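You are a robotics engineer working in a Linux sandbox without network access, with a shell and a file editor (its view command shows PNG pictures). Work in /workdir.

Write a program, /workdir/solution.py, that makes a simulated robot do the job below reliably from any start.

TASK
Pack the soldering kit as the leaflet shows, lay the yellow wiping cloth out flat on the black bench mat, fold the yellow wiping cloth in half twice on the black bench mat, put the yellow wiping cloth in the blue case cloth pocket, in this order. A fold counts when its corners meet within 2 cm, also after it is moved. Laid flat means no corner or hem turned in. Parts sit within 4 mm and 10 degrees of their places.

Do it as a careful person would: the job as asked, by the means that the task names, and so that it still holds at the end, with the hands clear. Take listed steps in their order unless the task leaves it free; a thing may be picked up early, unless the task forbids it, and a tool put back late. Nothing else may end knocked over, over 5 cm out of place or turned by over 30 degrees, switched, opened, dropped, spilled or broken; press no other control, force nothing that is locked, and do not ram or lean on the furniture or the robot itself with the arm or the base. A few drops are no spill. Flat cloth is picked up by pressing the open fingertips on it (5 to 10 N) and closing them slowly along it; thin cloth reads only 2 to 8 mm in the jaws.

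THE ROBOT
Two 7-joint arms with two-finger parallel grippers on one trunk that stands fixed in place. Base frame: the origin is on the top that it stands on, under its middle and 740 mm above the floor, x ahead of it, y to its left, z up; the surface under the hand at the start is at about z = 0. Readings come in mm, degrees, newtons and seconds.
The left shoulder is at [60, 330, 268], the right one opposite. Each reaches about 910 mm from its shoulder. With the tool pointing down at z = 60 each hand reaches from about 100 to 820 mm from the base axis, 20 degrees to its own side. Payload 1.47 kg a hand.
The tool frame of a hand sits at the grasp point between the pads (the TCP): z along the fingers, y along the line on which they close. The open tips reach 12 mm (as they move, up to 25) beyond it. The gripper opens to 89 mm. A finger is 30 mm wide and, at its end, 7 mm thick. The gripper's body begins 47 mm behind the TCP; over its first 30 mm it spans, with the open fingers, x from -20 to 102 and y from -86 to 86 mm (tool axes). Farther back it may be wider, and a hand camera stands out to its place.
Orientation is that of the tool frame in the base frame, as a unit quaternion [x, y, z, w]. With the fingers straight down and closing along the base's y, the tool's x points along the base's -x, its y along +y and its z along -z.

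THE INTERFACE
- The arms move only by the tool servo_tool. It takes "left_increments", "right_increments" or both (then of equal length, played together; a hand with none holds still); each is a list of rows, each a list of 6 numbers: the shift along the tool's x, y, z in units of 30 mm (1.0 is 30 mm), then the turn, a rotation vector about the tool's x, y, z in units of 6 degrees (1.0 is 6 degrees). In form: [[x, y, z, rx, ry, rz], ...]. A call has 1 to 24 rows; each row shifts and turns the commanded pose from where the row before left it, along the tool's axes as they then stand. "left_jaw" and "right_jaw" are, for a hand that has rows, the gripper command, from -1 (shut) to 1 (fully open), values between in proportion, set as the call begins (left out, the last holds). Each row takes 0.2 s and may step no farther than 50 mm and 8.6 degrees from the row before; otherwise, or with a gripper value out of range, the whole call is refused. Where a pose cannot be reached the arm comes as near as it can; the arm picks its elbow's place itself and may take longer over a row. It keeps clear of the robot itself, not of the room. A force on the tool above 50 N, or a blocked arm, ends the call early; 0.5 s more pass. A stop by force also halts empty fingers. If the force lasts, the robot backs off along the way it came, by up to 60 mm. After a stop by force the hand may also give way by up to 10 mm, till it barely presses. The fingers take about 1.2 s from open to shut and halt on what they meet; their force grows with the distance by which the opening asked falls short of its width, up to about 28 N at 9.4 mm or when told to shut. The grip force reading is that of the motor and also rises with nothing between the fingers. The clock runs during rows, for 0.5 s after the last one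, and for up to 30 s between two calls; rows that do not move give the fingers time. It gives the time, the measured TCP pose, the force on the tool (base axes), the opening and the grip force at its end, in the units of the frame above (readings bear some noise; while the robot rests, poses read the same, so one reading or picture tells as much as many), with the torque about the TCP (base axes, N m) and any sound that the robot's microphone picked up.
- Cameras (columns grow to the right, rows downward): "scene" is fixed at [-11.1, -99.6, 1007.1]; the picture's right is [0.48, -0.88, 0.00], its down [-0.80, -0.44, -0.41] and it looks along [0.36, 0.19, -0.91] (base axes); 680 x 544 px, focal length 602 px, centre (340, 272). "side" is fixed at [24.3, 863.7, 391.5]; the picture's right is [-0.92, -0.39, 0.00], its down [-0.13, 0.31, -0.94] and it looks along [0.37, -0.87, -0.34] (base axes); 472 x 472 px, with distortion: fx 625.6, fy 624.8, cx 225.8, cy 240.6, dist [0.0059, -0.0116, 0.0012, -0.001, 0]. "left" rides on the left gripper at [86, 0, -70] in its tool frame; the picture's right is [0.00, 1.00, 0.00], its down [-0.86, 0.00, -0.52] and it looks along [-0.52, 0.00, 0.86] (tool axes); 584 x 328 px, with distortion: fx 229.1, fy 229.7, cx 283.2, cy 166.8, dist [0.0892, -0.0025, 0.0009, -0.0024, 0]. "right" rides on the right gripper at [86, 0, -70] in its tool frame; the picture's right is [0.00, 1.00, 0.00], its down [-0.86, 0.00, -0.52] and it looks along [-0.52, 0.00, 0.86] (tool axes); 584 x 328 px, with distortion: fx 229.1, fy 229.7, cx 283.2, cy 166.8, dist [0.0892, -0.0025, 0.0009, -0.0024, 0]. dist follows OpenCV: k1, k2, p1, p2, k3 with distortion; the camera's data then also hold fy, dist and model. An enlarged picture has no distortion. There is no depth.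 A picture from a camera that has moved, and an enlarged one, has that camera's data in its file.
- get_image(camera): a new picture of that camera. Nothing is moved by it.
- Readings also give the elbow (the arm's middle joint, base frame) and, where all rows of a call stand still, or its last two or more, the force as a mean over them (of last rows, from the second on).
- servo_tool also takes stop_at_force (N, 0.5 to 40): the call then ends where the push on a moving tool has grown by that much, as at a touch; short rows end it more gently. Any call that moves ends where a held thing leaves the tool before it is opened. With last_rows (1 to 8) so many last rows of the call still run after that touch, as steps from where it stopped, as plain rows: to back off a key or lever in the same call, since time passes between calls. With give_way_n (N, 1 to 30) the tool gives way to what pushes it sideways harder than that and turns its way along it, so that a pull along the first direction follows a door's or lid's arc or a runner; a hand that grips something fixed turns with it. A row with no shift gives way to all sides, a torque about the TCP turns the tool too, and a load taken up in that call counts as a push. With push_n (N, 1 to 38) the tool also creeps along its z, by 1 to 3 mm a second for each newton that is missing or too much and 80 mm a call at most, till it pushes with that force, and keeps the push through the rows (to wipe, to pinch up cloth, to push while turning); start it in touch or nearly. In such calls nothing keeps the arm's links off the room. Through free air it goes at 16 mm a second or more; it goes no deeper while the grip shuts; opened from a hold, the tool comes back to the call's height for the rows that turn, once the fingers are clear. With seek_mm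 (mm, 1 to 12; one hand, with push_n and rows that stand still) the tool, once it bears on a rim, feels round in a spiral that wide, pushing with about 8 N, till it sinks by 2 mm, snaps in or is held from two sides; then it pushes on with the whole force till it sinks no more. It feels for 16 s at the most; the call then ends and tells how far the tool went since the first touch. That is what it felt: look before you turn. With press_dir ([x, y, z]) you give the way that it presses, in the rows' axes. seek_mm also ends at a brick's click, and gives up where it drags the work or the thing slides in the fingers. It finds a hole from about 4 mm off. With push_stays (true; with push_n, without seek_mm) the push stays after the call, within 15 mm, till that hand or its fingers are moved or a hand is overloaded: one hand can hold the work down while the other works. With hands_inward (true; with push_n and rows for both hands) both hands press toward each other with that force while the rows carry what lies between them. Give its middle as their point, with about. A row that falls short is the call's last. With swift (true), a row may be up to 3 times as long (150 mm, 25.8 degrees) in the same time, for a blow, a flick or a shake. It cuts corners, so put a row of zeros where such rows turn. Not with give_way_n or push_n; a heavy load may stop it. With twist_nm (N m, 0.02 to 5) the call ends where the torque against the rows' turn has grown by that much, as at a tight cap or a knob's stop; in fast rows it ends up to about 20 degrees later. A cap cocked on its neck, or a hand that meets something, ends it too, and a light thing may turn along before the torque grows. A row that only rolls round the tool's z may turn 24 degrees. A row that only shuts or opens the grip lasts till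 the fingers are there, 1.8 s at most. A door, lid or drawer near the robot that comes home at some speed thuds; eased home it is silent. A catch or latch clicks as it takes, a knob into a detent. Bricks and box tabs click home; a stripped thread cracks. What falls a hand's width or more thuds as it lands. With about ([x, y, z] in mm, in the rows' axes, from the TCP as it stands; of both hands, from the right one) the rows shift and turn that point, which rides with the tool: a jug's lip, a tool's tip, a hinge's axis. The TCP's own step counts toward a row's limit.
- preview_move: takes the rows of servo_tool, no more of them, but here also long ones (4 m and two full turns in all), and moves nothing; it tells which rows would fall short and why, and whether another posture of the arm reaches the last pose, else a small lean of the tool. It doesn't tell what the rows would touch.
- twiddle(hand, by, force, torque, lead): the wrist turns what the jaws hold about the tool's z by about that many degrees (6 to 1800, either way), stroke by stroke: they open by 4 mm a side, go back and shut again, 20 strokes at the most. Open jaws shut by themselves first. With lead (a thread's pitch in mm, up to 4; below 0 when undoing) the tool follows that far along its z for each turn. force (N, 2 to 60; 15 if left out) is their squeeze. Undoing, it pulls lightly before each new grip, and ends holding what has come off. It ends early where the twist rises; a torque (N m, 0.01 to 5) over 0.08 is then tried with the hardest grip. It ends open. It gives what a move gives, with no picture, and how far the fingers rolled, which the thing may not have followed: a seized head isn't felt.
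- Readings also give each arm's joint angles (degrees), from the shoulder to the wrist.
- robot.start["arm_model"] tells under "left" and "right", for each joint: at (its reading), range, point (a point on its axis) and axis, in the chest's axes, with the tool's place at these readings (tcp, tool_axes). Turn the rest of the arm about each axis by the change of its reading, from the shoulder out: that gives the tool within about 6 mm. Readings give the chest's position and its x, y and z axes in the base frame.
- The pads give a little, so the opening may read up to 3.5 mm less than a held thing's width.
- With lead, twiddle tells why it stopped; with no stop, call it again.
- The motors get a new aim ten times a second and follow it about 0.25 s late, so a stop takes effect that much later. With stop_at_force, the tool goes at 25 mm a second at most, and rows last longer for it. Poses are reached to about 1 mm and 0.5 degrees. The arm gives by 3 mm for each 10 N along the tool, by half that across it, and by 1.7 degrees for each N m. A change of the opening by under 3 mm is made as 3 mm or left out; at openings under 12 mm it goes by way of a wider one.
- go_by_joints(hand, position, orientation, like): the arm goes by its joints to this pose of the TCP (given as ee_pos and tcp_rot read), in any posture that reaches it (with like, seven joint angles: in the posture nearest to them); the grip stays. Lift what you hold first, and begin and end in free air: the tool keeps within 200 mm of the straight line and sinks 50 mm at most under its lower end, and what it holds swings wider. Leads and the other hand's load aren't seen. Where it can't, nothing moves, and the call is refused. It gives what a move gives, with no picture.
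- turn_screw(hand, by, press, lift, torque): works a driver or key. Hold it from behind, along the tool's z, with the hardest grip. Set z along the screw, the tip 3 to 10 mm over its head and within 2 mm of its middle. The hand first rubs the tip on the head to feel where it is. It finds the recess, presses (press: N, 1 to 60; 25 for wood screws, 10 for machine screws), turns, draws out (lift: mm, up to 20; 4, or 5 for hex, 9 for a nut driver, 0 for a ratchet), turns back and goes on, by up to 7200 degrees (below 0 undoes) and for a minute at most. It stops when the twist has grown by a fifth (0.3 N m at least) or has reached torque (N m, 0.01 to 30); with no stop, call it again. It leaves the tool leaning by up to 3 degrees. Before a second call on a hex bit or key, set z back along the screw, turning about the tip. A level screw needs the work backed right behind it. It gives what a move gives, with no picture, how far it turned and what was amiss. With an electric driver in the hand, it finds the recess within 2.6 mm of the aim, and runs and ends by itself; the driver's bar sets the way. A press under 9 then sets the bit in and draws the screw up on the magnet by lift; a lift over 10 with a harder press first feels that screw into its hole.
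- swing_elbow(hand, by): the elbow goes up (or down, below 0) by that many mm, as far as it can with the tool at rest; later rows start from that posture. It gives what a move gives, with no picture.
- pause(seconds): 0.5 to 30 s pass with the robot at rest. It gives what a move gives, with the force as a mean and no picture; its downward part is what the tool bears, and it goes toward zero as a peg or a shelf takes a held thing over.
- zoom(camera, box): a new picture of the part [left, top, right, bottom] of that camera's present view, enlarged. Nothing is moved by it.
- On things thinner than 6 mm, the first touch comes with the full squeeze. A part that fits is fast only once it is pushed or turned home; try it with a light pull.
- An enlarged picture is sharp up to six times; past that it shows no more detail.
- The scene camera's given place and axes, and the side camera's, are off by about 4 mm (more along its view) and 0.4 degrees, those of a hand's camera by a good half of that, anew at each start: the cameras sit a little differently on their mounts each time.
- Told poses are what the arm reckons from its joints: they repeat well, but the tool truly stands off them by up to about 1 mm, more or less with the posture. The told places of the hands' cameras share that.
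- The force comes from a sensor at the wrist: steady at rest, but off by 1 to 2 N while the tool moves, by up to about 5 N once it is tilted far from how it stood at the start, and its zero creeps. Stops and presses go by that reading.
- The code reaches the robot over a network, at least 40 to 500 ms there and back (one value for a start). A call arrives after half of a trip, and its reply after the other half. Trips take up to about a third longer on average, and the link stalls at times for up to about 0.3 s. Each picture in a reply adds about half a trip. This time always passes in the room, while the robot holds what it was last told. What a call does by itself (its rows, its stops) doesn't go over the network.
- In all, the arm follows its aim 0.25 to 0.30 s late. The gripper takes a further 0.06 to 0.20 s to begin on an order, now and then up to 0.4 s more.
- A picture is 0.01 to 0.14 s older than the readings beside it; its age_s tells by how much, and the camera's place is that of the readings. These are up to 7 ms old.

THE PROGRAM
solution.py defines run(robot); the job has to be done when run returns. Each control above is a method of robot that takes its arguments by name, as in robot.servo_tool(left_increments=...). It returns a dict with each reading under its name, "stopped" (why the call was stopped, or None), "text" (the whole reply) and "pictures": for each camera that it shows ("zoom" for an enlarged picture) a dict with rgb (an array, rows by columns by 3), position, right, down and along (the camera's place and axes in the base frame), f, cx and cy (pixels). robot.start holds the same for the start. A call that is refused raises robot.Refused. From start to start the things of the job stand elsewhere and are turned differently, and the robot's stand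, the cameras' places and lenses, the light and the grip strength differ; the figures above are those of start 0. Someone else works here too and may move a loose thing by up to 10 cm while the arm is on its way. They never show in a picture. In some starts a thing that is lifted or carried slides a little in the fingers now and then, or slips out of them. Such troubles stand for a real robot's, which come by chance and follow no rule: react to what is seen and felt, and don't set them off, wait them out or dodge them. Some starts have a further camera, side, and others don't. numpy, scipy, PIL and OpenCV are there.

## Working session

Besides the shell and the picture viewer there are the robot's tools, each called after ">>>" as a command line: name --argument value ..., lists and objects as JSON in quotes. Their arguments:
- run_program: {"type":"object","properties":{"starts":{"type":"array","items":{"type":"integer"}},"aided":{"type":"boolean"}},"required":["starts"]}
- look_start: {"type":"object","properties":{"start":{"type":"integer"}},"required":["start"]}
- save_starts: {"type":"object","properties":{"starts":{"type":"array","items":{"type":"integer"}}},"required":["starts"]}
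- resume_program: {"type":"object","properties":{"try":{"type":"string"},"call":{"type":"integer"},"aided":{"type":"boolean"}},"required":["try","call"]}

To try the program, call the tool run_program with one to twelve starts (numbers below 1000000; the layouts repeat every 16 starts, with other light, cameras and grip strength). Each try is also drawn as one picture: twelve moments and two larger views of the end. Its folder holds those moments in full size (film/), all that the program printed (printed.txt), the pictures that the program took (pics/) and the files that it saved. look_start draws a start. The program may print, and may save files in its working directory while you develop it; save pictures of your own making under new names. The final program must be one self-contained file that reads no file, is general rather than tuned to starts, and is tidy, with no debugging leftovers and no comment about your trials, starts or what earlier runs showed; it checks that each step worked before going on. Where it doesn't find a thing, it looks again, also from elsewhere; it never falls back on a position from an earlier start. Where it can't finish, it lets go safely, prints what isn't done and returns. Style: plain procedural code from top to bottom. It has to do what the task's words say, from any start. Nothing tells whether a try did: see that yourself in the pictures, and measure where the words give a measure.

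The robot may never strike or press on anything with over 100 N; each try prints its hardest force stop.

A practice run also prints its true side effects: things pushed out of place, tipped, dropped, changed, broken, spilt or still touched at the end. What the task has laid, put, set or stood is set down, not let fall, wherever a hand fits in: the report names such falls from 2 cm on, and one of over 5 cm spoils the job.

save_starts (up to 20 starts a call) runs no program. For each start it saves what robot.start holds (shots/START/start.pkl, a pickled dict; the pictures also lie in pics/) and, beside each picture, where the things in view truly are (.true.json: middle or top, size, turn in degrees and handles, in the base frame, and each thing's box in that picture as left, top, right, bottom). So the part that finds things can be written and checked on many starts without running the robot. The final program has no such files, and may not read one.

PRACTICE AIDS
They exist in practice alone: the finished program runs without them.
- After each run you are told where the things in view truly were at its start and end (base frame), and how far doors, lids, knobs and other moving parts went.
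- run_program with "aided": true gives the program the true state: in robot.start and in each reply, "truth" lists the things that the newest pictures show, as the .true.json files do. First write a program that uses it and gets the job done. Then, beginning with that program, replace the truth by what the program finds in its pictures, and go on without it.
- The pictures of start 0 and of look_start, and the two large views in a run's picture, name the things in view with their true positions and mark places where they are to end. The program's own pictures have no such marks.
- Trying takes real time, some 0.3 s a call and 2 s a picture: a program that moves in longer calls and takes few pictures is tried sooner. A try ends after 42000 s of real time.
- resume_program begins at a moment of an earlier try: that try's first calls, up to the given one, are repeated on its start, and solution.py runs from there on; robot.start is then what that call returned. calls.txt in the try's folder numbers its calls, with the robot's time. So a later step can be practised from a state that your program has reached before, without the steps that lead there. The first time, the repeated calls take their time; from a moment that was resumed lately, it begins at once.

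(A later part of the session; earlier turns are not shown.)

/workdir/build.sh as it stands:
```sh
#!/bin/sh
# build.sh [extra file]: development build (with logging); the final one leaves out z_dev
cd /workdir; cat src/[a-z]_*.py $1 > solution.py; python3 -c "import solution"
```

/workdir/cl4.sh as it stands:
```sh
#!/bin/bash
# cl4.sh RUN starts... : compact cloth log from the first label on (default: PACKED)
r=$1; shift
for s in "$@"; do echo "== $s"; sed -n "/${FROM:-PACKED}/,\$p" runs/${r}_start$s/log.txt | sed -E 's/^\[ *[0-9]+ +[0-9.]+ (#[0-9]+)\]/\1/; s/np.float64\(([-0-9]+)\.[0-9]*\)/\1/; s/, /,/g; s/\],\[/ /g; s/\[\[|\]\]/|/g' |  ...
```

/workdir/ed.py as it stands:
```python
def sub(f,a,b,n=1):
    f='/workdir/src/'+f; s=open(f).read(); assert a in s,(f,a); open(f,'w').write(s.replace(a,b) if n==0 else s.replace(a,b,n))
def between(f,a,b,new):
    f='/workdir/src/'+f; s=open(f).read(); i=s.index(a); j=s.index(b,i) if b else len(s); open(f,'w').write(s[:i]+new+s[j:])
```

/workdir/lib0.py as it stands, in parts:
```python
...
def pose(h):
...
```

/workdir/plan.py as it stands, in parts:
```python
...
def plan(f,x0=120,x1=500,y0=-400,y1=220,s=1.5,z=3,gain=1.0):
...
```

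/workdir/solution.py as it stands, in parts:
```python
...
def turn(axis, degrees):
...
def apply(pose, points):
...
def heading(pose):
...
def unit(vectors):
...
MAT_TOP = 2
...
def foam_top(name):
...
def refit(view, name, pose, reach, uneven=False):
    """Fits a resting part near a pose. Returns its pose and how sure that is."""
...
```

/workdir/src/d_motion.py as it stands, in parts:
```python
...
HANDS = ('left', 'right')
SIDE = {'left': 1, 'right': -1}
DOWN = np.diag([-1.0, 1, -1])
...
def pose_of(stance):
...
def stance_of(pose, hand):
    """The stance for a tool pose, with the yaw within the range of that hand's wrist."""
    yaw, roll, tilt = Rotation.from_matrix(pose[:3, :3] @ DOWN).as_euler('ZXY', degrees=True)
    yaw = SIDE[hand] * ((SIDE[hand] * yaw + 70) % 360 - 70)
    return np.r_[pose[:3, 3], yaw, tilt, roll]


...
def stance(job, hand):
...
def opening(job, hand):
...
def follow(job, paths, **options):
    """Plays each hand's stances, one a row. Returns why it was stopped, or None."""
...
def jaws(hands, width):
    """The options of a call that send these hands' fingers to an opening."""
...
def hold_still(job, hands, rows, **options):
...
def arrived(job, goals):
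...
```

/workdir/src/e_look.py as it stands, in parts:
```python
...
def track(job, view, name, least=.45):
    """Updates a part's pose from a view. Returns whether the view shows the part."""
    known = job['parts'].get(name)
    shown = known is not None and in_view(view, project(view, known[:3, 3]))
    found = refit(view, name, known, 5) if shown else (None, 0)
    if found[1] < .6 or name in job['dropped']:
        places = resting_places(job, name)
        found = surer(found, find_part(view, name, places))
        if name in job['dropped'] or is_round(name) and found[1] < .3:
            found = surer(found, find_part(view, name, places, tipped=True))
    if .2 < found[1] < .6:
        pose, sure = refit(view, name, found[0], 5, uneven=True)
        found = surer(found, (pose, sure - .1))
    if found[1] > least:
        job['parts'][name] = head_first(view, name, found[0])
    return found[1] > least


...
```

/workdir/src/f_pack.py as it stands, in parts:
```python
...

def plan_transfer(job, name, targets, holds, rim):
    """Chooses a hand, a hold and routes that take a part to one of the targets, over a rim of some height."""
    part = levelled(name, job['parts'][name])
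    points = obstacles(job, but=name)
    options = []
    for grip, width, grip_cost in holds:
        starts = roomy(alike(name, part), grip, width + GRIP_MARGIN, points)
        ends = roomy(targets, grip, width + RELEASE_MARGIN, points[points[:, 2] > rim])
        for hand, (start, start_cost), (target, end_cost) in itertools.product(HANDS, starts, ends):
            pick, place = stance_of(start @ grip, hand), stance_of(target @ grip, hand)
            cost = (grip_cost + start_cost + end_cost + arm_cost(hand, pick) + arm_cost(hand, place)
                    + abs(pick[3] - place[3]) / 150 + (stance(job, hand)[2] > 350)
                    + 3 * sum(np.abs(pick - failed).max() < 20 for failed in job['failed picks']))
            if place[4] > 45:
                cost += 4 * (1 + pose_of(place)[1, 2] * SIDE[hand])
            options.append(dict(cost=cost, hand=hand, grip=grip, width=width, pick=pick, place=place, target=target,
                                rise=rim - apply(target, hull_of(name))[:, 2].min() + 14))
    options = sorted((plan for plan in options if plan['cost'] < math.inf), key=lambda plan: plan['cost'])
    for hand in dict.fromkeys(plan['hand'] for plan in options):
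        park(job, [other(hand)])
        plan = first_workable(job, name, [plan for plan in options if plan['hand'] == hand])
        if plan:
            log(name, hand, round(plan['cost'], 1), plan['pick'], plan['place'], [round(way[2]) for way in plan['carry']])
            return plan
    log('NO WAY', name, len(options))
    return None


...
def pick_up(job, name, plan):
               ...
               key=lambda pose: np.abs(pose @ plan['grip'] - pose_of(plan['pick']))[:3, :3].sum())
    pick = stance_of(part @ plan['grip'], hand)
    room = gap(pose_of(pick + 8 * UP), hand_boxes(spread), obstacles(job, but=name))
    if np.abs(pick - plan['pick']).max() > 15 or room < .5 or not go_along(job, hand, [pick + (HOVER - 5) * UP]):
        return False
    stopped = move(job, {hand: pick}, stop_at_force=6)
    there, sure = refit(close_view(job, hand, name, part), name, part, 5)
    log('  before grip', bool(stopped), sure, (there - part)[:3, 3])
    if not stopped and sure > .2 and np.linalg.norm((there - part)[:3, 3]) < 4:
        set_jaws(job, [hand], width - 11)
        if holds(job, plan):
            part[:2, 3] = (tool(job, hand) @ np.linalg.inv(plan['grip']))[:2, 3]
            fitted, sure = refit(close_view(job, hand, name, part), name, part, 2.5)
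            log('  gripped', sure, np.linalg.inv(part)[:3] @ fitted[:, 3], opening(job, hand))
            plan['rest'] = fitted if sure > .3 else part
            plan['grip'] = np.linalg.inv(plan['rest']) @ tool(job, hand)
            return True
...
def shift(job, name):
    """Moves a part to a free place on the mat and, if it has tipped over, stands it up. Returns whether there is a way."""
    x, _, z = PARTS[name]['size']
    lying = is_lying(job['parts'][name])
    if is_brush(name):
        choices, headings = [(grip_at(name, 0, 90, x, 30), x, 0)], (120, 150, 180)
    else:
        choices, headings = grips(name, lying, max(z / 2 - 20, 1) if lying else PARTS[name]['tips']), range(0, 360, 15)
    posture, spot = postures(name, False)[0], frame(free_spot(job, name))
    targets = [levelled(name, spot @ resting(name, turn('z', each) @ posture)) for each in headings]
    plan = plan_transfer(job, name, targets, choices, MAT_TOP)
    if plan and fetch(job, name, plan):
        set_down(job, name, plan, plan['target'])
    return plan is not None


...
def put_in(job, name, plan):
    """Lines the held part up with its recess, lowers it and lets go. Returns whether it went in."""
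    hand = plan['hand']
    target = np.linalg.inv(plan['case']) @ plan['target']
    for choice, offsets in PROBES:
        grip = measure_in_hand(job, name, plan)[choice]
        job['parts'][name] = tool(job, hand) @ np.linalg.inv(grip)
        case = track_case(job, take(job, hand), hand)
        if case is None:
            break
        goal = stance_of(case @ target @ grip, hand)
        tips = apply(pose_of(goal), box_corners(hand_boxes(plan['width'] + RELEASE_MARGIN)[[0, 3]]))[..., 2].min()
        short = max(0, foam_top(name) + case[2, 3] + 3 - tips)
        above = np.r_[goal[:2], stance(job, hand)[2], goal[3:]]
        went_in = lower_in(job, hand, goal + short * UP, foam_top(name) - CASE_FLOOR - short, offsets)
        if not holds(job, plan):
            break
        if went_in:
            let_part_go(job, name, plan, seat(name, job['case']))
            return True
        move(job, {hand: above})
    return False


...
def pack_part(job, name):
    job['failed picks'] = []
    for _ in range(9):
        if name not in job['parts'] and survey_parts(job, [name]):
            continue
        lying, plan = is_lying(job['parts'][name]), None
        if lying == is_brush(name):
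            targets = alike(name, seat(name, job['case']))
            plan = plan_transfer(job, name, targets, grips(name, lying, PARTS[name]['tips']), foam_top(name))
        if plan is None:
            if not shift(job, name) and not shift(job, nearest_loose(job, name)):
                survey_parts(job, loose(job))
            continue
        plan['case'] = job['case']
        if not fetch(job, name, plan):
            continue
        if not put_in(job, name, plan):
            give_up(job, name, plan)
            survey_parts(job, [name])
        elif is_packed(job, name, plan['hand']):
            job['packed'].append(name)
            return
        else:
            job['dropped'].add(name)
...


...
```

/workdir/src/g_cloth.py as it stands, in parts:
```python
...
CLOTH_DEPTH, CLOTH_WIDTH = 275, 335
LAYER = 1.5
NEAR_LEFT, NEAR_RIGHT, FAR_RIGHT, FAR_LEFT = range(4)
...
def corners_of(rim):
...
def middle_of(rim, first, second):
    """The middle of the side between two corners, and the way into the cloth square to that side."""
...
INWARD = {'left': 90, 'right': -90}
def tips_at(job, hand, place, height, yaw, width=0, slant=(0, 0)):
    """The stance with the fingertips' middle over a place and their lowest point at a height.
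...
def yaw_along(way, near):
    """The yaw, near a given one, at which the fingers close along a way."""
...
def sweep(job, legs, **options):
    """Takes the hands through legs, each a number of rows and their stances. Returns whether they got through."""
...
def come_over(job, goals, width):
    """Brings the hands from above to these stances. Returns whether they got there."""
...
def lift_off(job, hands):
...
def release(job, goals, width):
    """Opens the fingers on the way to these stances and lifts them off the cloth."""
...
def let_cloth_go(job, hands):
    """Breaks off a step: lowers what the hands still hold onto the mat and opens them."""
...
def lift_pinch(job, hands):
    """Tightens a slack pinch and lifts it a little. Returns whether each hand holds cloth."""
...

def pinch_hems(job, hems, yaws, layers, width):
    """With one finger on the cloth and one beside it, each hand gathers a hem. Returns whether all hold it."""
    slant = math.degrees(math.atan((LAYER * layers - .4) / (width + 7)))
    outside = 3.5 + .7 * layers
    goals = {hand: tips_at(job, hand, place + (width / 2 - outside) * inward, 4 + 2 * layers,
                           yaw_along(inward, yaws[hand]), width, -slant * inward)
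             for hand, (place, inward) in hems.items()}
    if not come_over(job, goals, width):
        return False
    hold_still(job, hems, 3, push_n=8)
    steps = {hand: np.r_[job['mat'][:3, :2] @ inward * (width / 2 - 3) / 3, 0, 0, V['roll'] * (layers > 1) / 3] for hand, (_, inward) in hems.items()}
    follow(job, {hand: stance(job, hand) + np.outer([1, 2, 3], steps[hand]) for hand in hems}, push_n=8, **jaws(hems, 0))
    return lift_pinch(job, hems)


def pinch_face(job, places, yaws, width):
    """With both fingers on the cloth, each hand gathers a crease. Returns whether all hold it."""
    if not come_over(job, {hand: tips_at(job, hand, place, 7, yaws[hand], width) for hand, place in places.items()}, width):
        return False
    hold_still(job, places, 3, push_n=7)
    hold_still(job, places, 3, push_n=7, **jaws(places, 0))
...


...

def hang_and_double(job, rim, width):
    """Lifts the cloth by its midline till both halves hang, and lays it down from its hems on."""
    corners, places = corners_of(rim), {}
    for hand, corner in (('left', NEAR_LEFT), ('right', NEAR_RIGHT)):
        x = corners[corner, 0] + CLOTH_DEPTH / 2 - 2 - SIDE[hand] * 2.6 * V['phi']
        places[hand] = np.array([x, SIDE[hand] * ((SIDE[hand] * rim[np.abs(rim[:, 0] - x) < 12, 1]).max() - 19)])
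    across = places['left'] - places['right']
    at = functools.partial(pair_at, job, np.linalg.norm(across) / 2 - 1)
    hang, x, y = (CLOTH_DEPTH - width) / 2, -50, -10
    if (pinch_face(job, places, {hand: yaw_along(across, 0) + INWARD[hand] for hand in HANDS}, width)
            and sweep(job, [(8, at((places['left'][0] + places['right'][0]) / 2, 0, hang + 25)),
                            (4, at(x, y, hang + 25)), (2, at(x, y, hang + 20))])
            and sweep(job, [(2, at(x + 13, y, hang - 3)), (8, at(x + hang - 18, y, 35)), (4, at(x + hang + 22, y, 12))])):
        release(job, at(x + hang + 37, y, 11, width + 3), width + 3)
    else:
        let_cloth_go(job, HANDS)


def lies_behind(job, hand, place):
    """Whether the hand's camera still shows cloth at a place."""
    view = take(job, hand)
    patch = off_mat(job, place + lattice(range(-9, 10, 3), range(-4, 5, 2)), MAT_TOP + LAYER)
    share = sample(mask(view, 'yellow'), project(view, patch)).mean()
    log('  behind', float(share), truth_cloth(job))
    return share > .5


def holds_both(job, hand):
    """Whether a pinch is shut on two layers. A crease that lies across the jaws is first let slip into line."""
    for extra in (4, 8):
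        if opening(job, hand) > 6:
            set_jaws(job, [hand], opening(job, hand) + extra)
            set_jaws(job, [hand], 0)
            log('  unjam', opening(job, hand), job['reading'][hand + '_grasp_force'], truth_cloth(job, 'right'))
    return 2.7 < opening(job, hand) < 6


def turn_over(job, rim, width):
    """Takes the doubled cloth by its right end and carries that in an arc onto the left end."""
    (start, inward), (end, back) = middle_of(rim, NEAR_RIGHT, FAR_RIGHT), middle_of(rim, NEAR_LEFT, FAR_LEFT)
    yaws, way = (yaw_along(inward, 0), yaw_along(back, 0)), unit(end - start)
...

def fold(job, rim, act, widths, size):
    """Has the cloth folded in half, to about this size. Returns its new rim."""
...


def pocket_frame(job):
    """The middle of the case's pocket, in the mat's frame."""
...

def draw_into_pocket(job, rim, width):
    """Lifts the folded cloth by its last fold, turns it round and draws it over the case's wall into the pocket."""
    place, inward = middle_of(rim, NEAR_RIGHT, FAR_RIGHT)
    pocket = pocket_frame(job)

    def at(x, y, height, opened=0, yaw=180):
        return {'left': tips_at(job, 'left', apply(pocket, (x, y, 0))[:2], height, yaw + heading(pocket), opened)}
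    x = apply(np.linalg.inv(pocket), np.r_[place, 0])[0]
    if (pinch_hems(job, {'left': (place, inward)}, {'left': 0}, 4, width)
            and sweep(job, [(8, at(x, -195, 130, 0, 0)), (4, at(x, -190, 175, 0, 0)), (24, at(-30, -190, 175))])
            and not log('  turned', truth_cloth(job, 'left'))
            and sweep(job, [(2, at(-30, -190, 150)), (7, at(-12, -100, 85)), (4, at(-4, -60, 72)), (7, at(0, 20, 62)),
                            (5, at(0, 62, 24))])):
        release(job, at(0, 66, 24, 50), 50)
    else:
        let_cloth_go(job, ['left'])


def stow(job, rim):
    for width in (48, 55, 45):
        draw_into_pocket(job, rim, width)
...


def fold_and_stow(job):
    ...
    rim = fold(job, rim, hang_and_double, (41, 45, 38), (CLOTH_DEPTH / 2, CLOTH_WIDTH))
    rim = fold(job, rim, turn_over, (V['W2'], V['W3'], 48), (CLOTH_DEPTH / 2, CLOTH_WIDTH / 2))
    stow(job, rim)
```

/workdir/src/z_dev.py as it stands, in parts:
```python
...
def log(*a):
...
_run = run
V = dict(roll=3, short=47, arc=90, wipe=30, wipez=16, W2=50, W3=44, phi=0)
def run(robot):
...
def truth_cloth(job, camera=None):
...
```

```bash
cd /workdir; python3 - <<'E'
from ed import *
sub('d_motion.py',"""    yaw, roll, tilt = Rotation.from_matrix(pose[:3, :3] @ DOWN).as_euler('ZXY', degrees=True)
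""","""    (_, xy, _), (_, yy, _), (zx, zy, zz) = pose[:3, :3] @ DOWN
    yaw, tilt, roll = np.degrees(np.arctan2([-xy, -zx, zy], [yy, zz, math.hypot(zx, zz)]))
""")
f='f_pack.py'
sub(f,"def plan_transfer(job, name, targets, holds, rim):","def plan_transfer(job, name, targets, holds, rim, limit):")
sub(f,"+ 3 * sum(np.abs(pick - failed)","+ 4 * sum(np.abs(pick - failed)")
sub(f,"if plan['cost'] < math.inf)","if plan['cost'] < limit)")
sub(f,"plan = plan_transfer(job, name, targets, choices, MAT_TOP)","plan = plan_transfer(job, name, targets, choices, MAT_TOP, math.inf)")
sub(f,"PARTS[name]['tips']), foam_top(name))","PARTS[name]['tips']), foam_top(name), 15 + attempt)")
sub(f,"    for _ in range(9):\n        if name not in job['parts']","    for attempt in range(14):\n        if name not in job['parts']")
sub(f,"    if not stopped and sure > .2 and","    if not stopped and arrived(job, {hand: pick}) and sure > .2 and")
sub(f,"""        if case is None:
            break
        goal =""","""        case = job['case'] if case is None else case
        goal =""")
sub('e_look.py',"""    found = refit(view, name, known, 5) if shown else (None, 0)
    if found[1] < .6 or name in job['dropped']:
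""","""    found = refit(view, name, known, 5) if shown else (None, 0)
    if found[1] < (.9 if name in job['dropped'] else .6):
""")

g='g_cloth.py'
between(g,"def pinch_hems","def pinch_face",'''def pinch_hems(job, hems, yaws, layers, width):
    """With one finger on the cloth and one beside it, each hand gathers a hem. Returns whether all hold it."""
    slant = math.degrees(math.atan((LAYER * layers - .4) / (width + 7)))
    outside = 3.5 + .7 * layers
    goals, steps = {}, {}
    for hand, (place, inward) in hems.items():
        yaw = yaw_along(inward, yaws[hand])
        goals[hand] = tips_at(job, hand, place + (width / 2 - outside) * inward, 4 + 2 * layers, yaw, width, -slant * inward)
        roll = {1: 0, 2: V['roll'], 4: V['roll4']}[layers] * turn('z', yaw)[:2, 1] @ inward
        steps[hand] = np.r_[job['mat'][:3, :2] @ inward * (width / 2 - 3), 0, 0, roll] / 3
    if not come_over(job, goals, width):
        return False
    hold_still(job, hems, 3, push_n=V['push'])
    paths = {hand: stance(job, hand) + np.outer([1, 2, 3], steps[hand]) for hand in hems}
    if follow(job, paths, push_n=V['push'], **jaws(hems, 0)):
        log('  STOP in pinch', {hand: (stance(job, hand) - paths[hand][-1], opening(job, hand)) for hand in hems})
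    return lift_pinch(job, hems)


''')
between(g,"def hang_and_double","def fold(job",'''def hang_and_double(job, rim, width):
    """Lifts the cloth by its midline till both halves hang, and lays it down from its hems on."""
    corners, places = corners_of(rim), {}
    for hand, corner in (('left', NEAR_LEFT), ('right', NEAR_RIGHT)):
        x = corners[corner, 0] + CLOTH_DEPTH / 2 + V['mid']
        places[hand] = np.array([x, SIDE[hand] * ((SIDE[hand] * rim[np.abs(rim[:, 0] - x) < 12, 1]).max() - 19)])
    across = places['left'] - places['right']
    at = functools.partial(pair_at, job, np.linalg.norm(across) / 2 - 1)
    hang, x, y = (CLOTH_DEPTH - width) / 2, 122, -3
    if (pinch_face(job, places, {hand: yaw_along(across, 0) + INWARD[hand] for hand in HANDS}, width)
            and sweep(job, [(8, at((places['left'][0] + places['right'][0]) / 2, 0, hang + 25)),
                            (6, at(x, y, hang + 25)), (2, at(x, y, hang + 20))])
            and sweep(job, [(2, at(x - 13, y, hang - 3)), (8, at(x - hang + 18, y, 35)), (4, at(x - hang - 22, y, 12))])):
        release(job, at(x - hang - 37, y, 11, width + 3), width + 3)
    else:
        let_cloth_go(job, HANDS)


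def turn_over(job, rim, width):
    """Takes the doubled cloth by its left end and carries that in an arc onto the right end."""
    (start, inward), (end, back) = middle_of(rim, NEAR_LEFT, FAR_LEFT), middle_of(rim, NEAR_RIGHT, FAR_RIGHT)
    yaws, way = (yaw_along(inward, 0), yaw_along(back, 0)), unit(end - start)

    def at(place, height, share=1, opened=0):
        return {'right': tips_at(job, 'right', place, height, np.interp(share, (0, 1), yaws), opened)}
    first, last = start + (width - 8) * inward, end + (width - 50 + V['short']) * back
    arc = [(1, at(first + (1 - math.cos(math.pi * share)) / 2 * (last - first),
                  17 + V['arc'] * abs(math.sin(math.pi * share)) ** 1.3, share)) for share in np.arange(1, 21) / 20]
    if (pinch_hems(job, {'right': (start, inward)}, {'right': 0}, 2, width) and 2.7 < opening(job, 'right') < 6
            and sweep(job, arc) and not log('  held', last, truth_cloth(job, 'right'))):
        opened = at(last + (width / 2 + 1) * way, 14, 1, width + 6)
        sweep(job, [(3, opened), (1, opened)], **jaws(opened, width + 6))
        log('  open', truth_cloth(job, 'right'))
        sweep(job, [(6, at(last + (width / 2 + 1 + V['wipe']) * way, V['wipez'], 1, width + 6))])
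        lift_off(job, ['right'])
    else:
        let_cloth_go(job, ['right'])


''')
between(g,"def draw_into_pocket","def stow",'''def draw_into_pocket(job, rim, width):
    """Takes the folded cloth by its last fold and draws it over the case's wall into the pocket."""
    place, inward = middle_of(rim, NEAR_LEFT, FAR_LEFT)
    pocket = pocket_frame(job)

    def at(x, y, height, opened=0):
        return {'left': tips_at(job, 'left', apply(pocket, (x, y, 0))[:2], height, 180 + heading(pocket), opened)}
    x, y, _ = apply(np.linalg.inv(pocket), np.r_[place, 0])
    if (pinch_hems(job, {'left': (place, inward)}, {'left': 180}, 4, width)
            and not log('  lifted', truth_cloth(job, 'left'))
            and sweep(job, [(4, at(x + 5, y - 20, 57)), (8, at(-12, -150, 72)), (6, at(-4, -70, 72)), (7, at(0, 20, 62)),
                            (5, at(0, 62, 24))])
            and not log('  in', truth_cloth(job, 'left'))):
        release(job, at(0, 66, 24, 50), 50)
    else:
        let_cloth_go(job, ['left'])


''')
sub(g,"(V['W2'], V['W3'], 48)","(V['W2'], 56, 52, 58)")
sub(g,"for width in (48, 55, 45):","for width in (V['W4'], 55, 45):")
sub('z_dev.py',"V = dict(roll=3, short=47, arc=90, wipe=30, wipez=16, W2=50, W3=44, phi=0)","V = dict(roll=3, roll4=3, short=45, arc=90, wipe=30, wipez=16, W2=54, W4=48, mid=0, push=8)")
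E
sed -n '/^def draw_into_pocket/,/^def stow/p' bak/src_035/g_cloth.py; ./build.sh; python3 - <<'E'
import sys; sys.path.insert(0,'/workdir')
import solution as s, numpy as np
for h in ('left','right'):
    for st in ([1,2,3,40,20,-5],[1,2,3,-20,67,3],[1,2,3,200,-23,10]):
        print(s.stance_of(s.pose_of(st),h))
E
```

```text
def draw_into_pocket(job, rim, width):
    """Takes the folded cloth by its last fold and draws it low over the case's wall into the pocket."""
    place, inward = middle_of(rim, NEAR_LEFT, FAR_LEFT)
    pocket = pocket_frame(job)

    def at(x, y, height, opened=0):
        return {'left': tips_at(job, 'left', apply(pocket, (x, y, 0))[:2], height, 180 + heading(pocket), opened)}
    x, y, _ = apply(np.linalg.inv(pocket), np.r_[place, 0])
    if (pinch_hems(job, {'left': (place, inward)}, {'left': 180}, 4, width)
            and sweep(job, [(4, at(x + 5, y - 20, 57)), (8, at(-12, -150, 72)), (6, at(-4, -70, 72)), (7, at(0, 20, 62)),
                            (5, at(0, 62, 24))])):
        release(job, at(0, 66, 24, 50), 50)
    else:
        let_cloth_go(job, ['left'])


def stow(job, rim):
[ 1.  2.  3. 40. 20. -5.]
[  1.   2.   3. -20.  67.   3.]
[  1.   2.   3. 200. -23.  10.]
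[ 1.  2.  3. 40. 20. -5.]
[  1.   2.   3. -20.  67.   3.]
[   1.    2.    3. -160.  -23.   10.]
```

```bash
cd /workdir; sed -n 1,200p mock.py | head -70; grep -n '#36[0-9]' runs/035_start20/log.txt | cut -c1-200
```

```text
"""Dry run of solution.py against a kinematic stand-in (start pictures only)."""
import pickle, sys, os, json, glob, numpy as np
from scipy.spatial.transform import Rotation as R
class Mock:
    class Refused(Exception): pass
    def __init__(s, n):
        s.start = pickle.load(open('/workdir/shots/%d/start.pkl' % n, 'rb'))
        d = json.load(open(glob.glob('/workdir/shots/%d/pics/*scene*.true.json' % n)[0]))
        s.start['truth'] = d if isinstance(d, list) else d['things']
        s.r = dict(s.start); s.r['stopped'] = None
    def reply(s, **k): return {**s.r, 'text': '', **k}
    def servo_tool(s, **k):
        lens = {len(k[h + '_increments']) for h in ('left', 'right') if h + '_increments' in k}
        assert len(lens) == 1 and 1 <= max(lens) <= 24, lens
        for h in ('left', 'right'):
            p, q = np.array(s.r[h + '_ee_pos'], float), R.from_quat(s.r[h + '_tcp_rot'])
            for row in k.get(h + '_increments', []):
                row = np.array(row)
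                if np.linalg.norm(row[:3]) * 30 > 50 or np.linalg.norm(row[3:]) * 6 > 8.6: raise s.Refused('row too long %s' % row)
                p = p + q.apply(row[:3] * 30); q = q * R.from_rotvec(row[3:] * 6, degrees=True)
            s.r[h + '_ee_pos'], s.r[h + '_tcp_rot'] = p.tolist(), q.as_quat().tolist()
            if h + '_jaw' in k:
                w = (k[h + '_jaw'] + 1) * 44.5
                s.r[h + '_opening'] = w + 11 if 21.9 < s.r[h + '_opening'] - w < 25.1 and w > 5 else max(w, 3.0)
        s.r['time'] += .5 + .2 * max(lens)
        return s.reply()
    def get_image(s, camera): return s.reply()
    def zoom(s, camera, box): return s.reply(pictures={'zoom': s.start['pictures'][camera]})
    def pause(s, seconds): return s.reply()
    def preview_move(s, **k): return s.reply()
    def go_by_joints(s, **k): return s.reply()
for n in map(int, sys.argv[1:]):
    d = '/tmp/mock/x_start%d' % n; os.makedirs(d, exist_ok=True); os.chdir(d)
    for f in glob.glob('*.txt'): os.remove(f)
    g = {}; exec(compile(open('/workdir/solution.py').read(), 'solution.py', 'exec'), g)
    rims = pickle.load(open('/workdir/v/rims.pkl', 'rb')); look = g['look_at_cloth']
    def fake(job): look(job); return rims.pop(0)
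    g['look_at_cloth'] = fake
    for f, r in (('is_packed', True), ('lies_behind', False)): g[f] = lambda *a, f=g[f], r=r: (f(*a), r)[1]
    g['track_case'] = lambda job, *a, f=g['track_case']: (f(job, *a), job['case'])[1]
    take = g['take']; g['take'] = lambda job, c, a=None: (take(job, c, a), take(job, 'scene'))[1]
    g['calibrate'] = lambda *a: None
    m = Mock(n % 16); g['run'](m); print(n, 'ok, sim', round(m.r['time']))
105:[2024 578.8 #363] cloth [[-138, 170], [-143, -159], [124, -167], [123, 170]] 0.988 T [[-139, 171, 3], [-144, -160, 3], [125, -168, 3], [127, 167, 3]] 1.0
```

```bash
cd /workdir; python3 mock.py 14; tail -3 /tmp/mock/x_start14/log.txt | cut -c1-200; ./res.sh 035_start20 'rim = look_at_cloth(job)
rim = fold(job, rim, hang_and_double, (41, 45, 38), 0)
rim = fold(job, rim, turn_over, (54, 56, 52), 0)
stow(job, rim)'
```

```text
Traceback (most recent call last):
  File "/workdir/mock.py", line 39, in <module>
    for f, r in (('is_packed', True), ('lies_behind', False)): g[f] = lambda *a, f=g[f], r=r: (f(*a), r)[1]
                                                                                   ~^^^
KeyError: 'lies_behind'
tail: cannot open '/tmp/mock/x_start14/log.txt' for reading: No such file or directory
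```

>>> resume_program --try "035_start20" --call 363 --aided true

```text
start 20: the program ran to its end; ended at 691 s after 60 calls; force stops 0; side effects: none; picture: runs/039_start20/film.png
truly, at the start (base frame, mm): orange gas can middle [437.0, 115.0, 55.0], turned 47.0 degrees; heat gel bottle middle [234.0, 137.0, 40.0], turned 13.0 degrees; red fitting brush middle [278.0, 68.0, 13.0], turned -98.0 degrees; blue fitting brush middle [273.0, 4.0, 13.0], turned -80.0 degrees; small flux tin middle [424.0, -73.0, 18.0], turned 137.0 degrees; green solder reel middle [349.0, 143.0, 23.0], turned -91.0 degrees; red tape spool middle [253.0, -90.0, 14.0], turned -122.0 degrees; brown abrasive block middle [158.0, 26.0, 15.0], turned -56.0 degrees; small olive box middle [383.0, 38.0, 16.0], turned 100.0 degrees; yellow wiping cloth middle [309.0, -221.0, 6.0], its own corners [[175.0, -148.0, 3.0], [168.0, -327.0, 1.0], [441.0, -354.0, 1.0], [446.0, -119.0, 4.0]], 64% lying open; black bench mat top [322.0, 0.0, 2.0], turned 90.0 degrees; blue case cloth pocket top [431.0, 330.0, 4.0], turned 90.0 degrees; soldering kit leaflet middle [595.0, -10.0, 133.0], turned -90.0 degrees; blue soldering case middle [345.0, 330.0, 19.0], turned -90.0 degrees; yellow pipe tail middle [363.0, -386.0, 49.0], turned 90.0 degrees; blue pipe tail middle [311.0, -386.0, 49.0], turned 90.0 degrees
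truly, at the end (base frame, mm): orange gas can middle [315.0, 406.0, 57.0], turned 46.0 degrees; heat gel bottle middle [314.0, 344.0, 42.0], turned 13.0 degrees; red fitting brush middle [315.0, 291.0, 64.0], turned -179.0 degrees; blue fitting brush middle [315.0, 248.0, 64.0], turned -180.0 degrees; small flux tin middle [251.0, 400.0, 20.0], turned 136.0 degrees; green solder reel middle [252.0, 325.0, 25.0], turned -91.0 degrees; red tape spool middle [252.0, 258.0, 16.0], turned -122.0 degrees; brown abrasive block middle [195.0, 378.0, 17.0], turned -91.0 degrees; small olive box middle [195.0, 276.0, 18.0], turned 90.0 degrees; yellow wiping cloth middle [424.0, 335.0, 10.0], its own corners [[485.0, 268.0, 15.0], [489.0, 252.0, 5.0], [492.0, 251.0, 6.0], [480.0, 250.0, 18.0]], 27% lying open; black bench mat top [322.0, 0.0, 2.0], turned 90.0 degrees; blue case cloth pocket top [431.0, 330.0, 4.0], turned 90.0 degrees; manifold leaflet middle [509.0, -670.0, 133.0], turned -90.0 degrees; new cartridge middle [205.0, 665.0, 30.0], turned 90.0 degrees; blue pipe tail middle [311.0, -386.0, 49.0], turned 90.0 degrees; yellow pipe tail middle [363.0, -386.0, 49.0], turned 90.0 degrees
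```

```bash
cd /workdir; sed -i "s/(('is_packed', True), ('lies_behind', False))/(('is_packed', True),)/" mock.py; FROM=cloth ./cl4.sh 039 20; ls runs/039_start20/pics | grep png | tr '\n' ' '
```

```text
== 20
#3 cloth |-138,170 -142,-159 125,-167 123,170| 0.989 T |-138,171,3 -143,-160,3 126,-168,3 128,167,3| 1.0
#12   pinched 2 [(2.3,22.1),(2.3,21.1)]
#23 cloth |-16,166 -28,-173 103,-167 91,168| 0.497 T |83,175,3 108,-158,3 105,-169,3 95,168,3| 0.52
#23 FOLDED [340.2 132.1 336.2 108. ]
#30   pinched 0 [(3.2,10.7)]
#32   held [  34.3 -121.3] T |62,-96,25 108,-158,3 105,-167,3 76,-96,14| 0.25
#34   open T |68,-148,38 108,-158,3 106,-167,3 83,-181,26| 0.26
#40 cloth |-28,-9 -26,-173 89,-187 115,-11| 0.249 T |74,-179,10 108,-158,3 106,-167,3 86,-187,15| 0.26
#40 FOLDED [164.  116.8 177.9 144. ]
#48   pinched 0 [(11.3,26.2)]
#49   lifted T |81,-184,10 105,-171,3 103,-184,3 82,-200,14| 0.23
#52   in T |163,269,15 167,252,5 170,251,6 158,250,18| 0.24
#60 cloth |35,414 37,250 169,252 183,418| 0.254 T |163,268,15 167,252,5 170,251,6 158,250,18| 0.27
406_zoom.png 408_scene.png 409_zoom.png 429_scene.png 430_zoom.png 439_right.png 441_right.png 446_scene.png 447_zoom.png 456_left.png 459_left.png 467_scene.png 468_zoom.png 
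```

```bash
cd /workdir; p=runs/039_start20/pics; python3 mont.py v/m.png 3 520 $p/430_zoom.png $p/439_right.png $p/441_right.png $p/447_zoom.png $p/456_left.png $p/468_zoom.png; for s in 20 19 27 39 5; do ./cl4.sh 035 $s | grep -B3 -m1 FOLDED; done
```

```text
#363 cloth |-138,170 -143,-159 124,-167 123,170| 0.988 T |-139,171,3 -144,-160,3 125,-168,3 127,167,3| 1.0
#372   pinched 2 [(2.3,20.2),(2.3,20.1)]
#383 cloth |-18,182 -27,-155 104,-149 99,184| 0.490 T |99,184,3 101,-152,3 104,-153,3 98,185,4| 0.51
#383 FOLDED [338.1 132.1 334.1 118. ]
#362 cloth |-139,176 -143,-155 126,-163 122,170| 0.981 T |-138,176,3 -142,-157,3 129,-164,3 124,170,3| 1.0
#371   pinched 2 [(2.4,27.5),(2.4,27.9)]
#382 cloth |-29,182 -31,-151 102,-155 100,182| 0.498 T |101,186,3 101,-152,3 106,-155,3 103,181,3| 0.52
#382 FOLDED [334.  134.1 338.  130. ]
#300 cloth |-143,160 -146,-171 121,-176 124,157| 0.986 T |-142,160,6 -144,-174,3 127,-174,3 125,161,3| 1.0
#309   pinched 1 [(2.3,19.1),(2.3,12.1)]
#320 cloth |-29,181 -28,-154 103,-152 102,185| 0.496 T |103,186,3 103,-152,3 106,-154,3 102,182,5| 0.51
#320 FOLDED [336.  132.  338.  132.1]
#395 cloth |-142,173 -144,-162 123,-169 121,166| 0.990 T |-142,174,3 -143,-164,3 126,-167,3 124,167,3| 1.0
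#404   pinched 2 [(2.5,23.3),(2.5,21.8)]
#415 cloth |-16,191 -30,-150 101,-147 105,188| 0.497 T |101,181,3 103,-141,3 103,-147,5 99,188,19| 0.52
#415 FOLDED [342.3 132.  336.  122.1]
#339 cloth |-144,160 -142,-175 125,-173 125,162| 0.995 T |-144,161,4 -144,-175,3 128,-172,3 126,163,3| 1.0
#348   pinched 2 [(2.5,20.9),(2.5,22.6)]
#359 cloth |-28,184 -26,-145 105,-149 105,176| 0.493 T |93,176,10 101,-149,3 106,-152,3 96,180,27| 0.51
#359 FOLDED [330.  132.1 326.  134.2]
```

View /workdir/v/m.png

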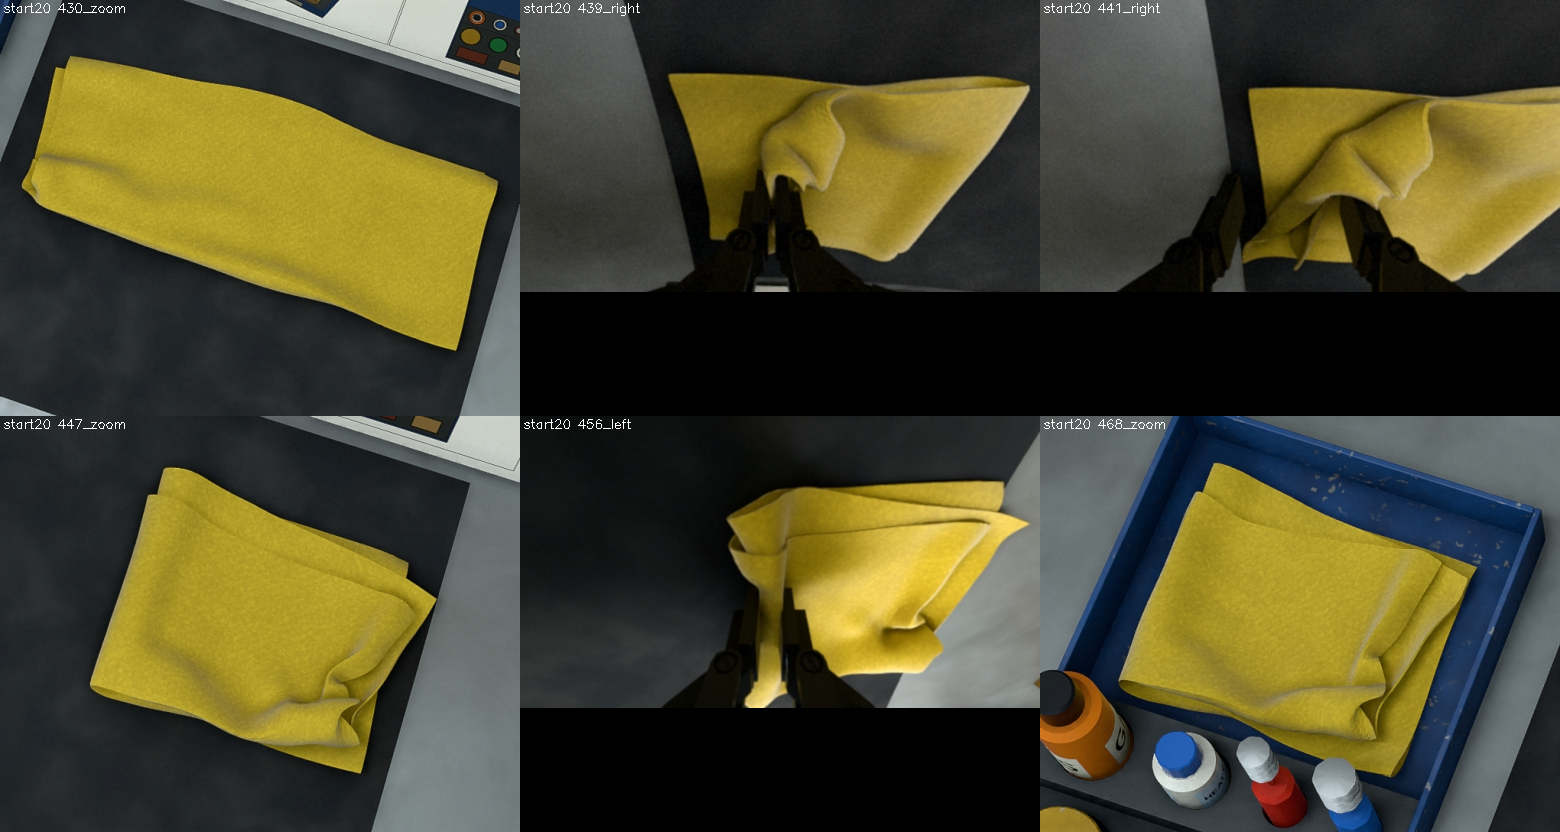

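```bash
cd /workdir; for d in runs/03[578]_start*; do r=${d#runs/}; echo -n "$r "; W=200 ./cl4.sh ${r%_*} ${r#*start} | grep -B3 -m1 FOLDED | python3 -c "
import sys,re
L=sys.stdin.read().split('\n')
if len(L)>3:
    T=lambda l:[list(map(int,c.split(','))) for c in re.search(r'T \|(.*?)\|',l).group(1).split()]
    try:
        a=T(L[0]); b=T(L[2]); v=[list(map(int,c.split(','))) for c in re.search(r'cloth \|(.*?)\|',L[2]).group(1).split()]
        print('flat dx L,R',a[3][0]-a[0][0],a[2][0]-a[1][0],'A-D y',a[0][1]-a[3][1],'B-C y',a[1][1]-a[2][1],'|',re.search(r'pinched.*',L[1]).group(0)[8:],'| A-D',[p-q for p,q in zip(b[0],b[3])],'B-C',[p-q for p,q in zip(b[1],b[2])],'wid L,R',v[3][0]-v[0][0],v[2][0]-v[1][0])
    except Exception as e: print('?')
else: print()
"; done
```

```text
035_start0 flat dx L,R 263 270 A-D y 4 B-C y 1 | 2 [(2.4,21.9),(2.4,24.5)] | A-D [-3, -2, -11] B-C [-1, 5, -1] wid L,R 127 133
035_start14 flat dx L,R 268 270 A-D y 0 B-C y 1 | 1 [(2.4,27.9),(2.4,20.2)] | A-D [2, 4, -2] B-C [-3, 2, 0] wid L,R 131 131
035_start15 flat dx L,R 262 268 A-D y -1 B-C y -4 | 2 [(2.4,23.0),(2.4,20.9)] | A-D [-2, 2, 0] B-C [-4, 0, 0] wid L,R 127 131
035_start17 flat dx L,R 262 271 A-D y 6 B-C y 4 | 2 [(2.3,24.6),(2.3,20.5)] | A-D [-2, 9, -1] B-C [-1, 5, -1] wid L,R 133 135
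035_start19 flat dx L,R 262 271 A-D y 6 B-C y 7 | 2 [(2.4,27.5),(2.4,27.9)] | A-D [-2, 5, 0] B-C [-5, 3, 0] wid L,R 129 133
035_start20 flat dx L,R 266 269 A-D y 4 B-C y 8 | 2 [(2.3,20.2),(2.3,20.1)] | A-D [1, -1, -1] B-C [-3, 1, 0] wid L,R 117 131
035_start27 flat dx L,R 267 271 A-D y -1 B-C y 0 | 1 [(2.3,19.1),(2.3,12.1)] | A-D [1, 4, -2] B-C [-3, 2, 0] wid L,R 131 131
035_start38 flat dx L,R 263 269 A-D y 7 B-C y 5 | 1 [(2.5,21.5),(2.5,11.9)] | A-D [0, 3, -2] B-C [-4, 1, 0] wid L,R 127 131
035_start39 flat dx L,R 266 269 A-D y 7 B-C y 3 | 2 [(2.5,23.3),(2.5,21.8)] | A-D [2, -7, -16] B-C [0, 6, -2] wid L,R 121 131
035_start40 flat dx L,R 264 269 A-D y 8 B-C y 13 | 2 [(2.3,20.9),(2.3,27.7)] | A-D [1, -4, -15] B-C [-2, 6, 0] wid L,R 121 129
035_start41 
035_start5 flat dx L,R 270 272 A-D y -2 B-C y -3 | 2 [(2.5,20.9),(2.5,22.6)] | A-D [-3, -4, -17] B-C [-5, 3, 0] wid L,R 133 131
037_start10 flat dx L,R 265 270 A-D y -3 B-C y -3 | 2 [(2.4,27.9),(2.4,22.2)] | A-D [-3, 5, 3] B-C [-3, 9, 2] wid L,R 133 137
037_start12 flat dx L,R 263 270 A-D y 2 B-C y -1 | 2 [(2.5,19.0),(2.5,22.1)] | A-D [-5, 6, 2] B-C [-2, 6, 1] wid L,R 137 135
037_start13 
037_start16 flat dx L,R 265 268 A-D y 8 B-C y 5 | 2 [(2.3,22.2),(2.3,20.7)] | A-D [-4, 7, 2] B-C [-4, 6, 2] wid L,R 137 133
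037_start2 
037_start21 flat dx L,R 268 271 A-D y -3 B-C y -3 | 2 [(2.3,21.8),(2.3,23.2)] | A-D [-3, 8, 2] B-C [-8, 8, 0] wid L,R 137 127
037_start24 
037_start31 
037_start33 flat dx L,R 263 270 A-D y 10 B-C y 12 | 2 [(2.4,28.1),(2.4,27.8)] | A-D [-5, 8, 1] B-C [-5, 9, 1] wid L,R 133 135
037_start35 
037_start43 flat dx L,R 265 270 A-D y -4 B-C y -4 | 0 [(2.8,28.0),(2.5,28.1)] | A-D [-20, -3, 1] B-C [-2, -1, 2] wid L,R 139 137
037_start46 flat dx L,R 266 272 A-D y 0 B-C y 0 | 2 [(2.3,20.6),(2.3,21.9)] | A-D [-4, 5, 3] B-C [-3, 7, 1] wid L,R 135 133
038_start100 flat dx L,R 261 267 A-D y 9 B-C y 11 | 1 [(2.4,27.5),(2.4,21.0)] | A-D [-4, 9, 1] B-C [-4, 10, 2] wid L,R 135 135
038_start102 flat dx L,R 267 270 A-D y 4 B-C y 6 | 2 [(2.8,12.9),(2.4,20.6)] | A-D [-5, 11, 1] B-C [-6, 11, 2] wid L,R 137 133
038_start107 flat dx L,R 266 270 A-D y -3 B-C y -5 | 2 [(2.3,15.8),(2.3,16.7)] | A-D [-4, 7, 2] B-C [-4, 8, 2] wid L,R 133 135
038_start115 flat dx L,R 266 269 A-D y 0 B-C y 0 | 1 [(2.5,12.5),(2.5,21.2)] | A-D [-2, 7, 1] B-C [-5, 8, 2] wid L,R 137 137
038_start119 flat dx L,R 267 270 A-D y 7 B-C y 5 | 1 [(2.4,27.8),(2.4,27.9)] | A-D [21, 23, -10] B-C [-5, 19, 0] wid L,R 123 135
038_start121 flat dx L,R 264 269 A-D y 9 B-C y 11 | 2 [(2.4,21.0),(2.4,20.3)] | A-D [20, 22, -10] B-C [-6, 20, 0] wid L,R 121 133
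038_start66 flat dx L,R 259 270 A-D y 10 B-C y 11 | 1 [(2.4,21.6),(2.4,22.0)] | A-D [-9, 8, 2] B-C [-5, 8, 2] wid L,R 129 133
038_start69 flat dx L,R 268 266 A-D y -4 B-C y -5 | 2 [(2.9,9.8),(2.9,7.9)] | A-D [-30, 11, -2] B-C [-4, 6, 1] wid L,R 137 135
038_start77 flat dx L,R 265 268 A-D y 4 B-C y 1 | 1 [(2.3,28.1),(2.3,28.1)] | A-D [-14, 5, 3] B-C [-24, 6, -11] wid L,R 135 137
038_start81 flat dx L,R 265 268 A-D y 1 B-C y 0 | 2 [(2.4,21.9),(2.4,21.1)] | A-D [-3, 9, 2] B-C [-7, 8, 1] wid L,R 135 133
038_start88 
038_start95 flat dx L,R 268 268 A-D y -3 B-C y -5 | 2 [(2.3,20.7),(2.3,19.1)] | A-D [-3, 8, 2] B-C [-7, 8, 2] wid L,R 135 133
```

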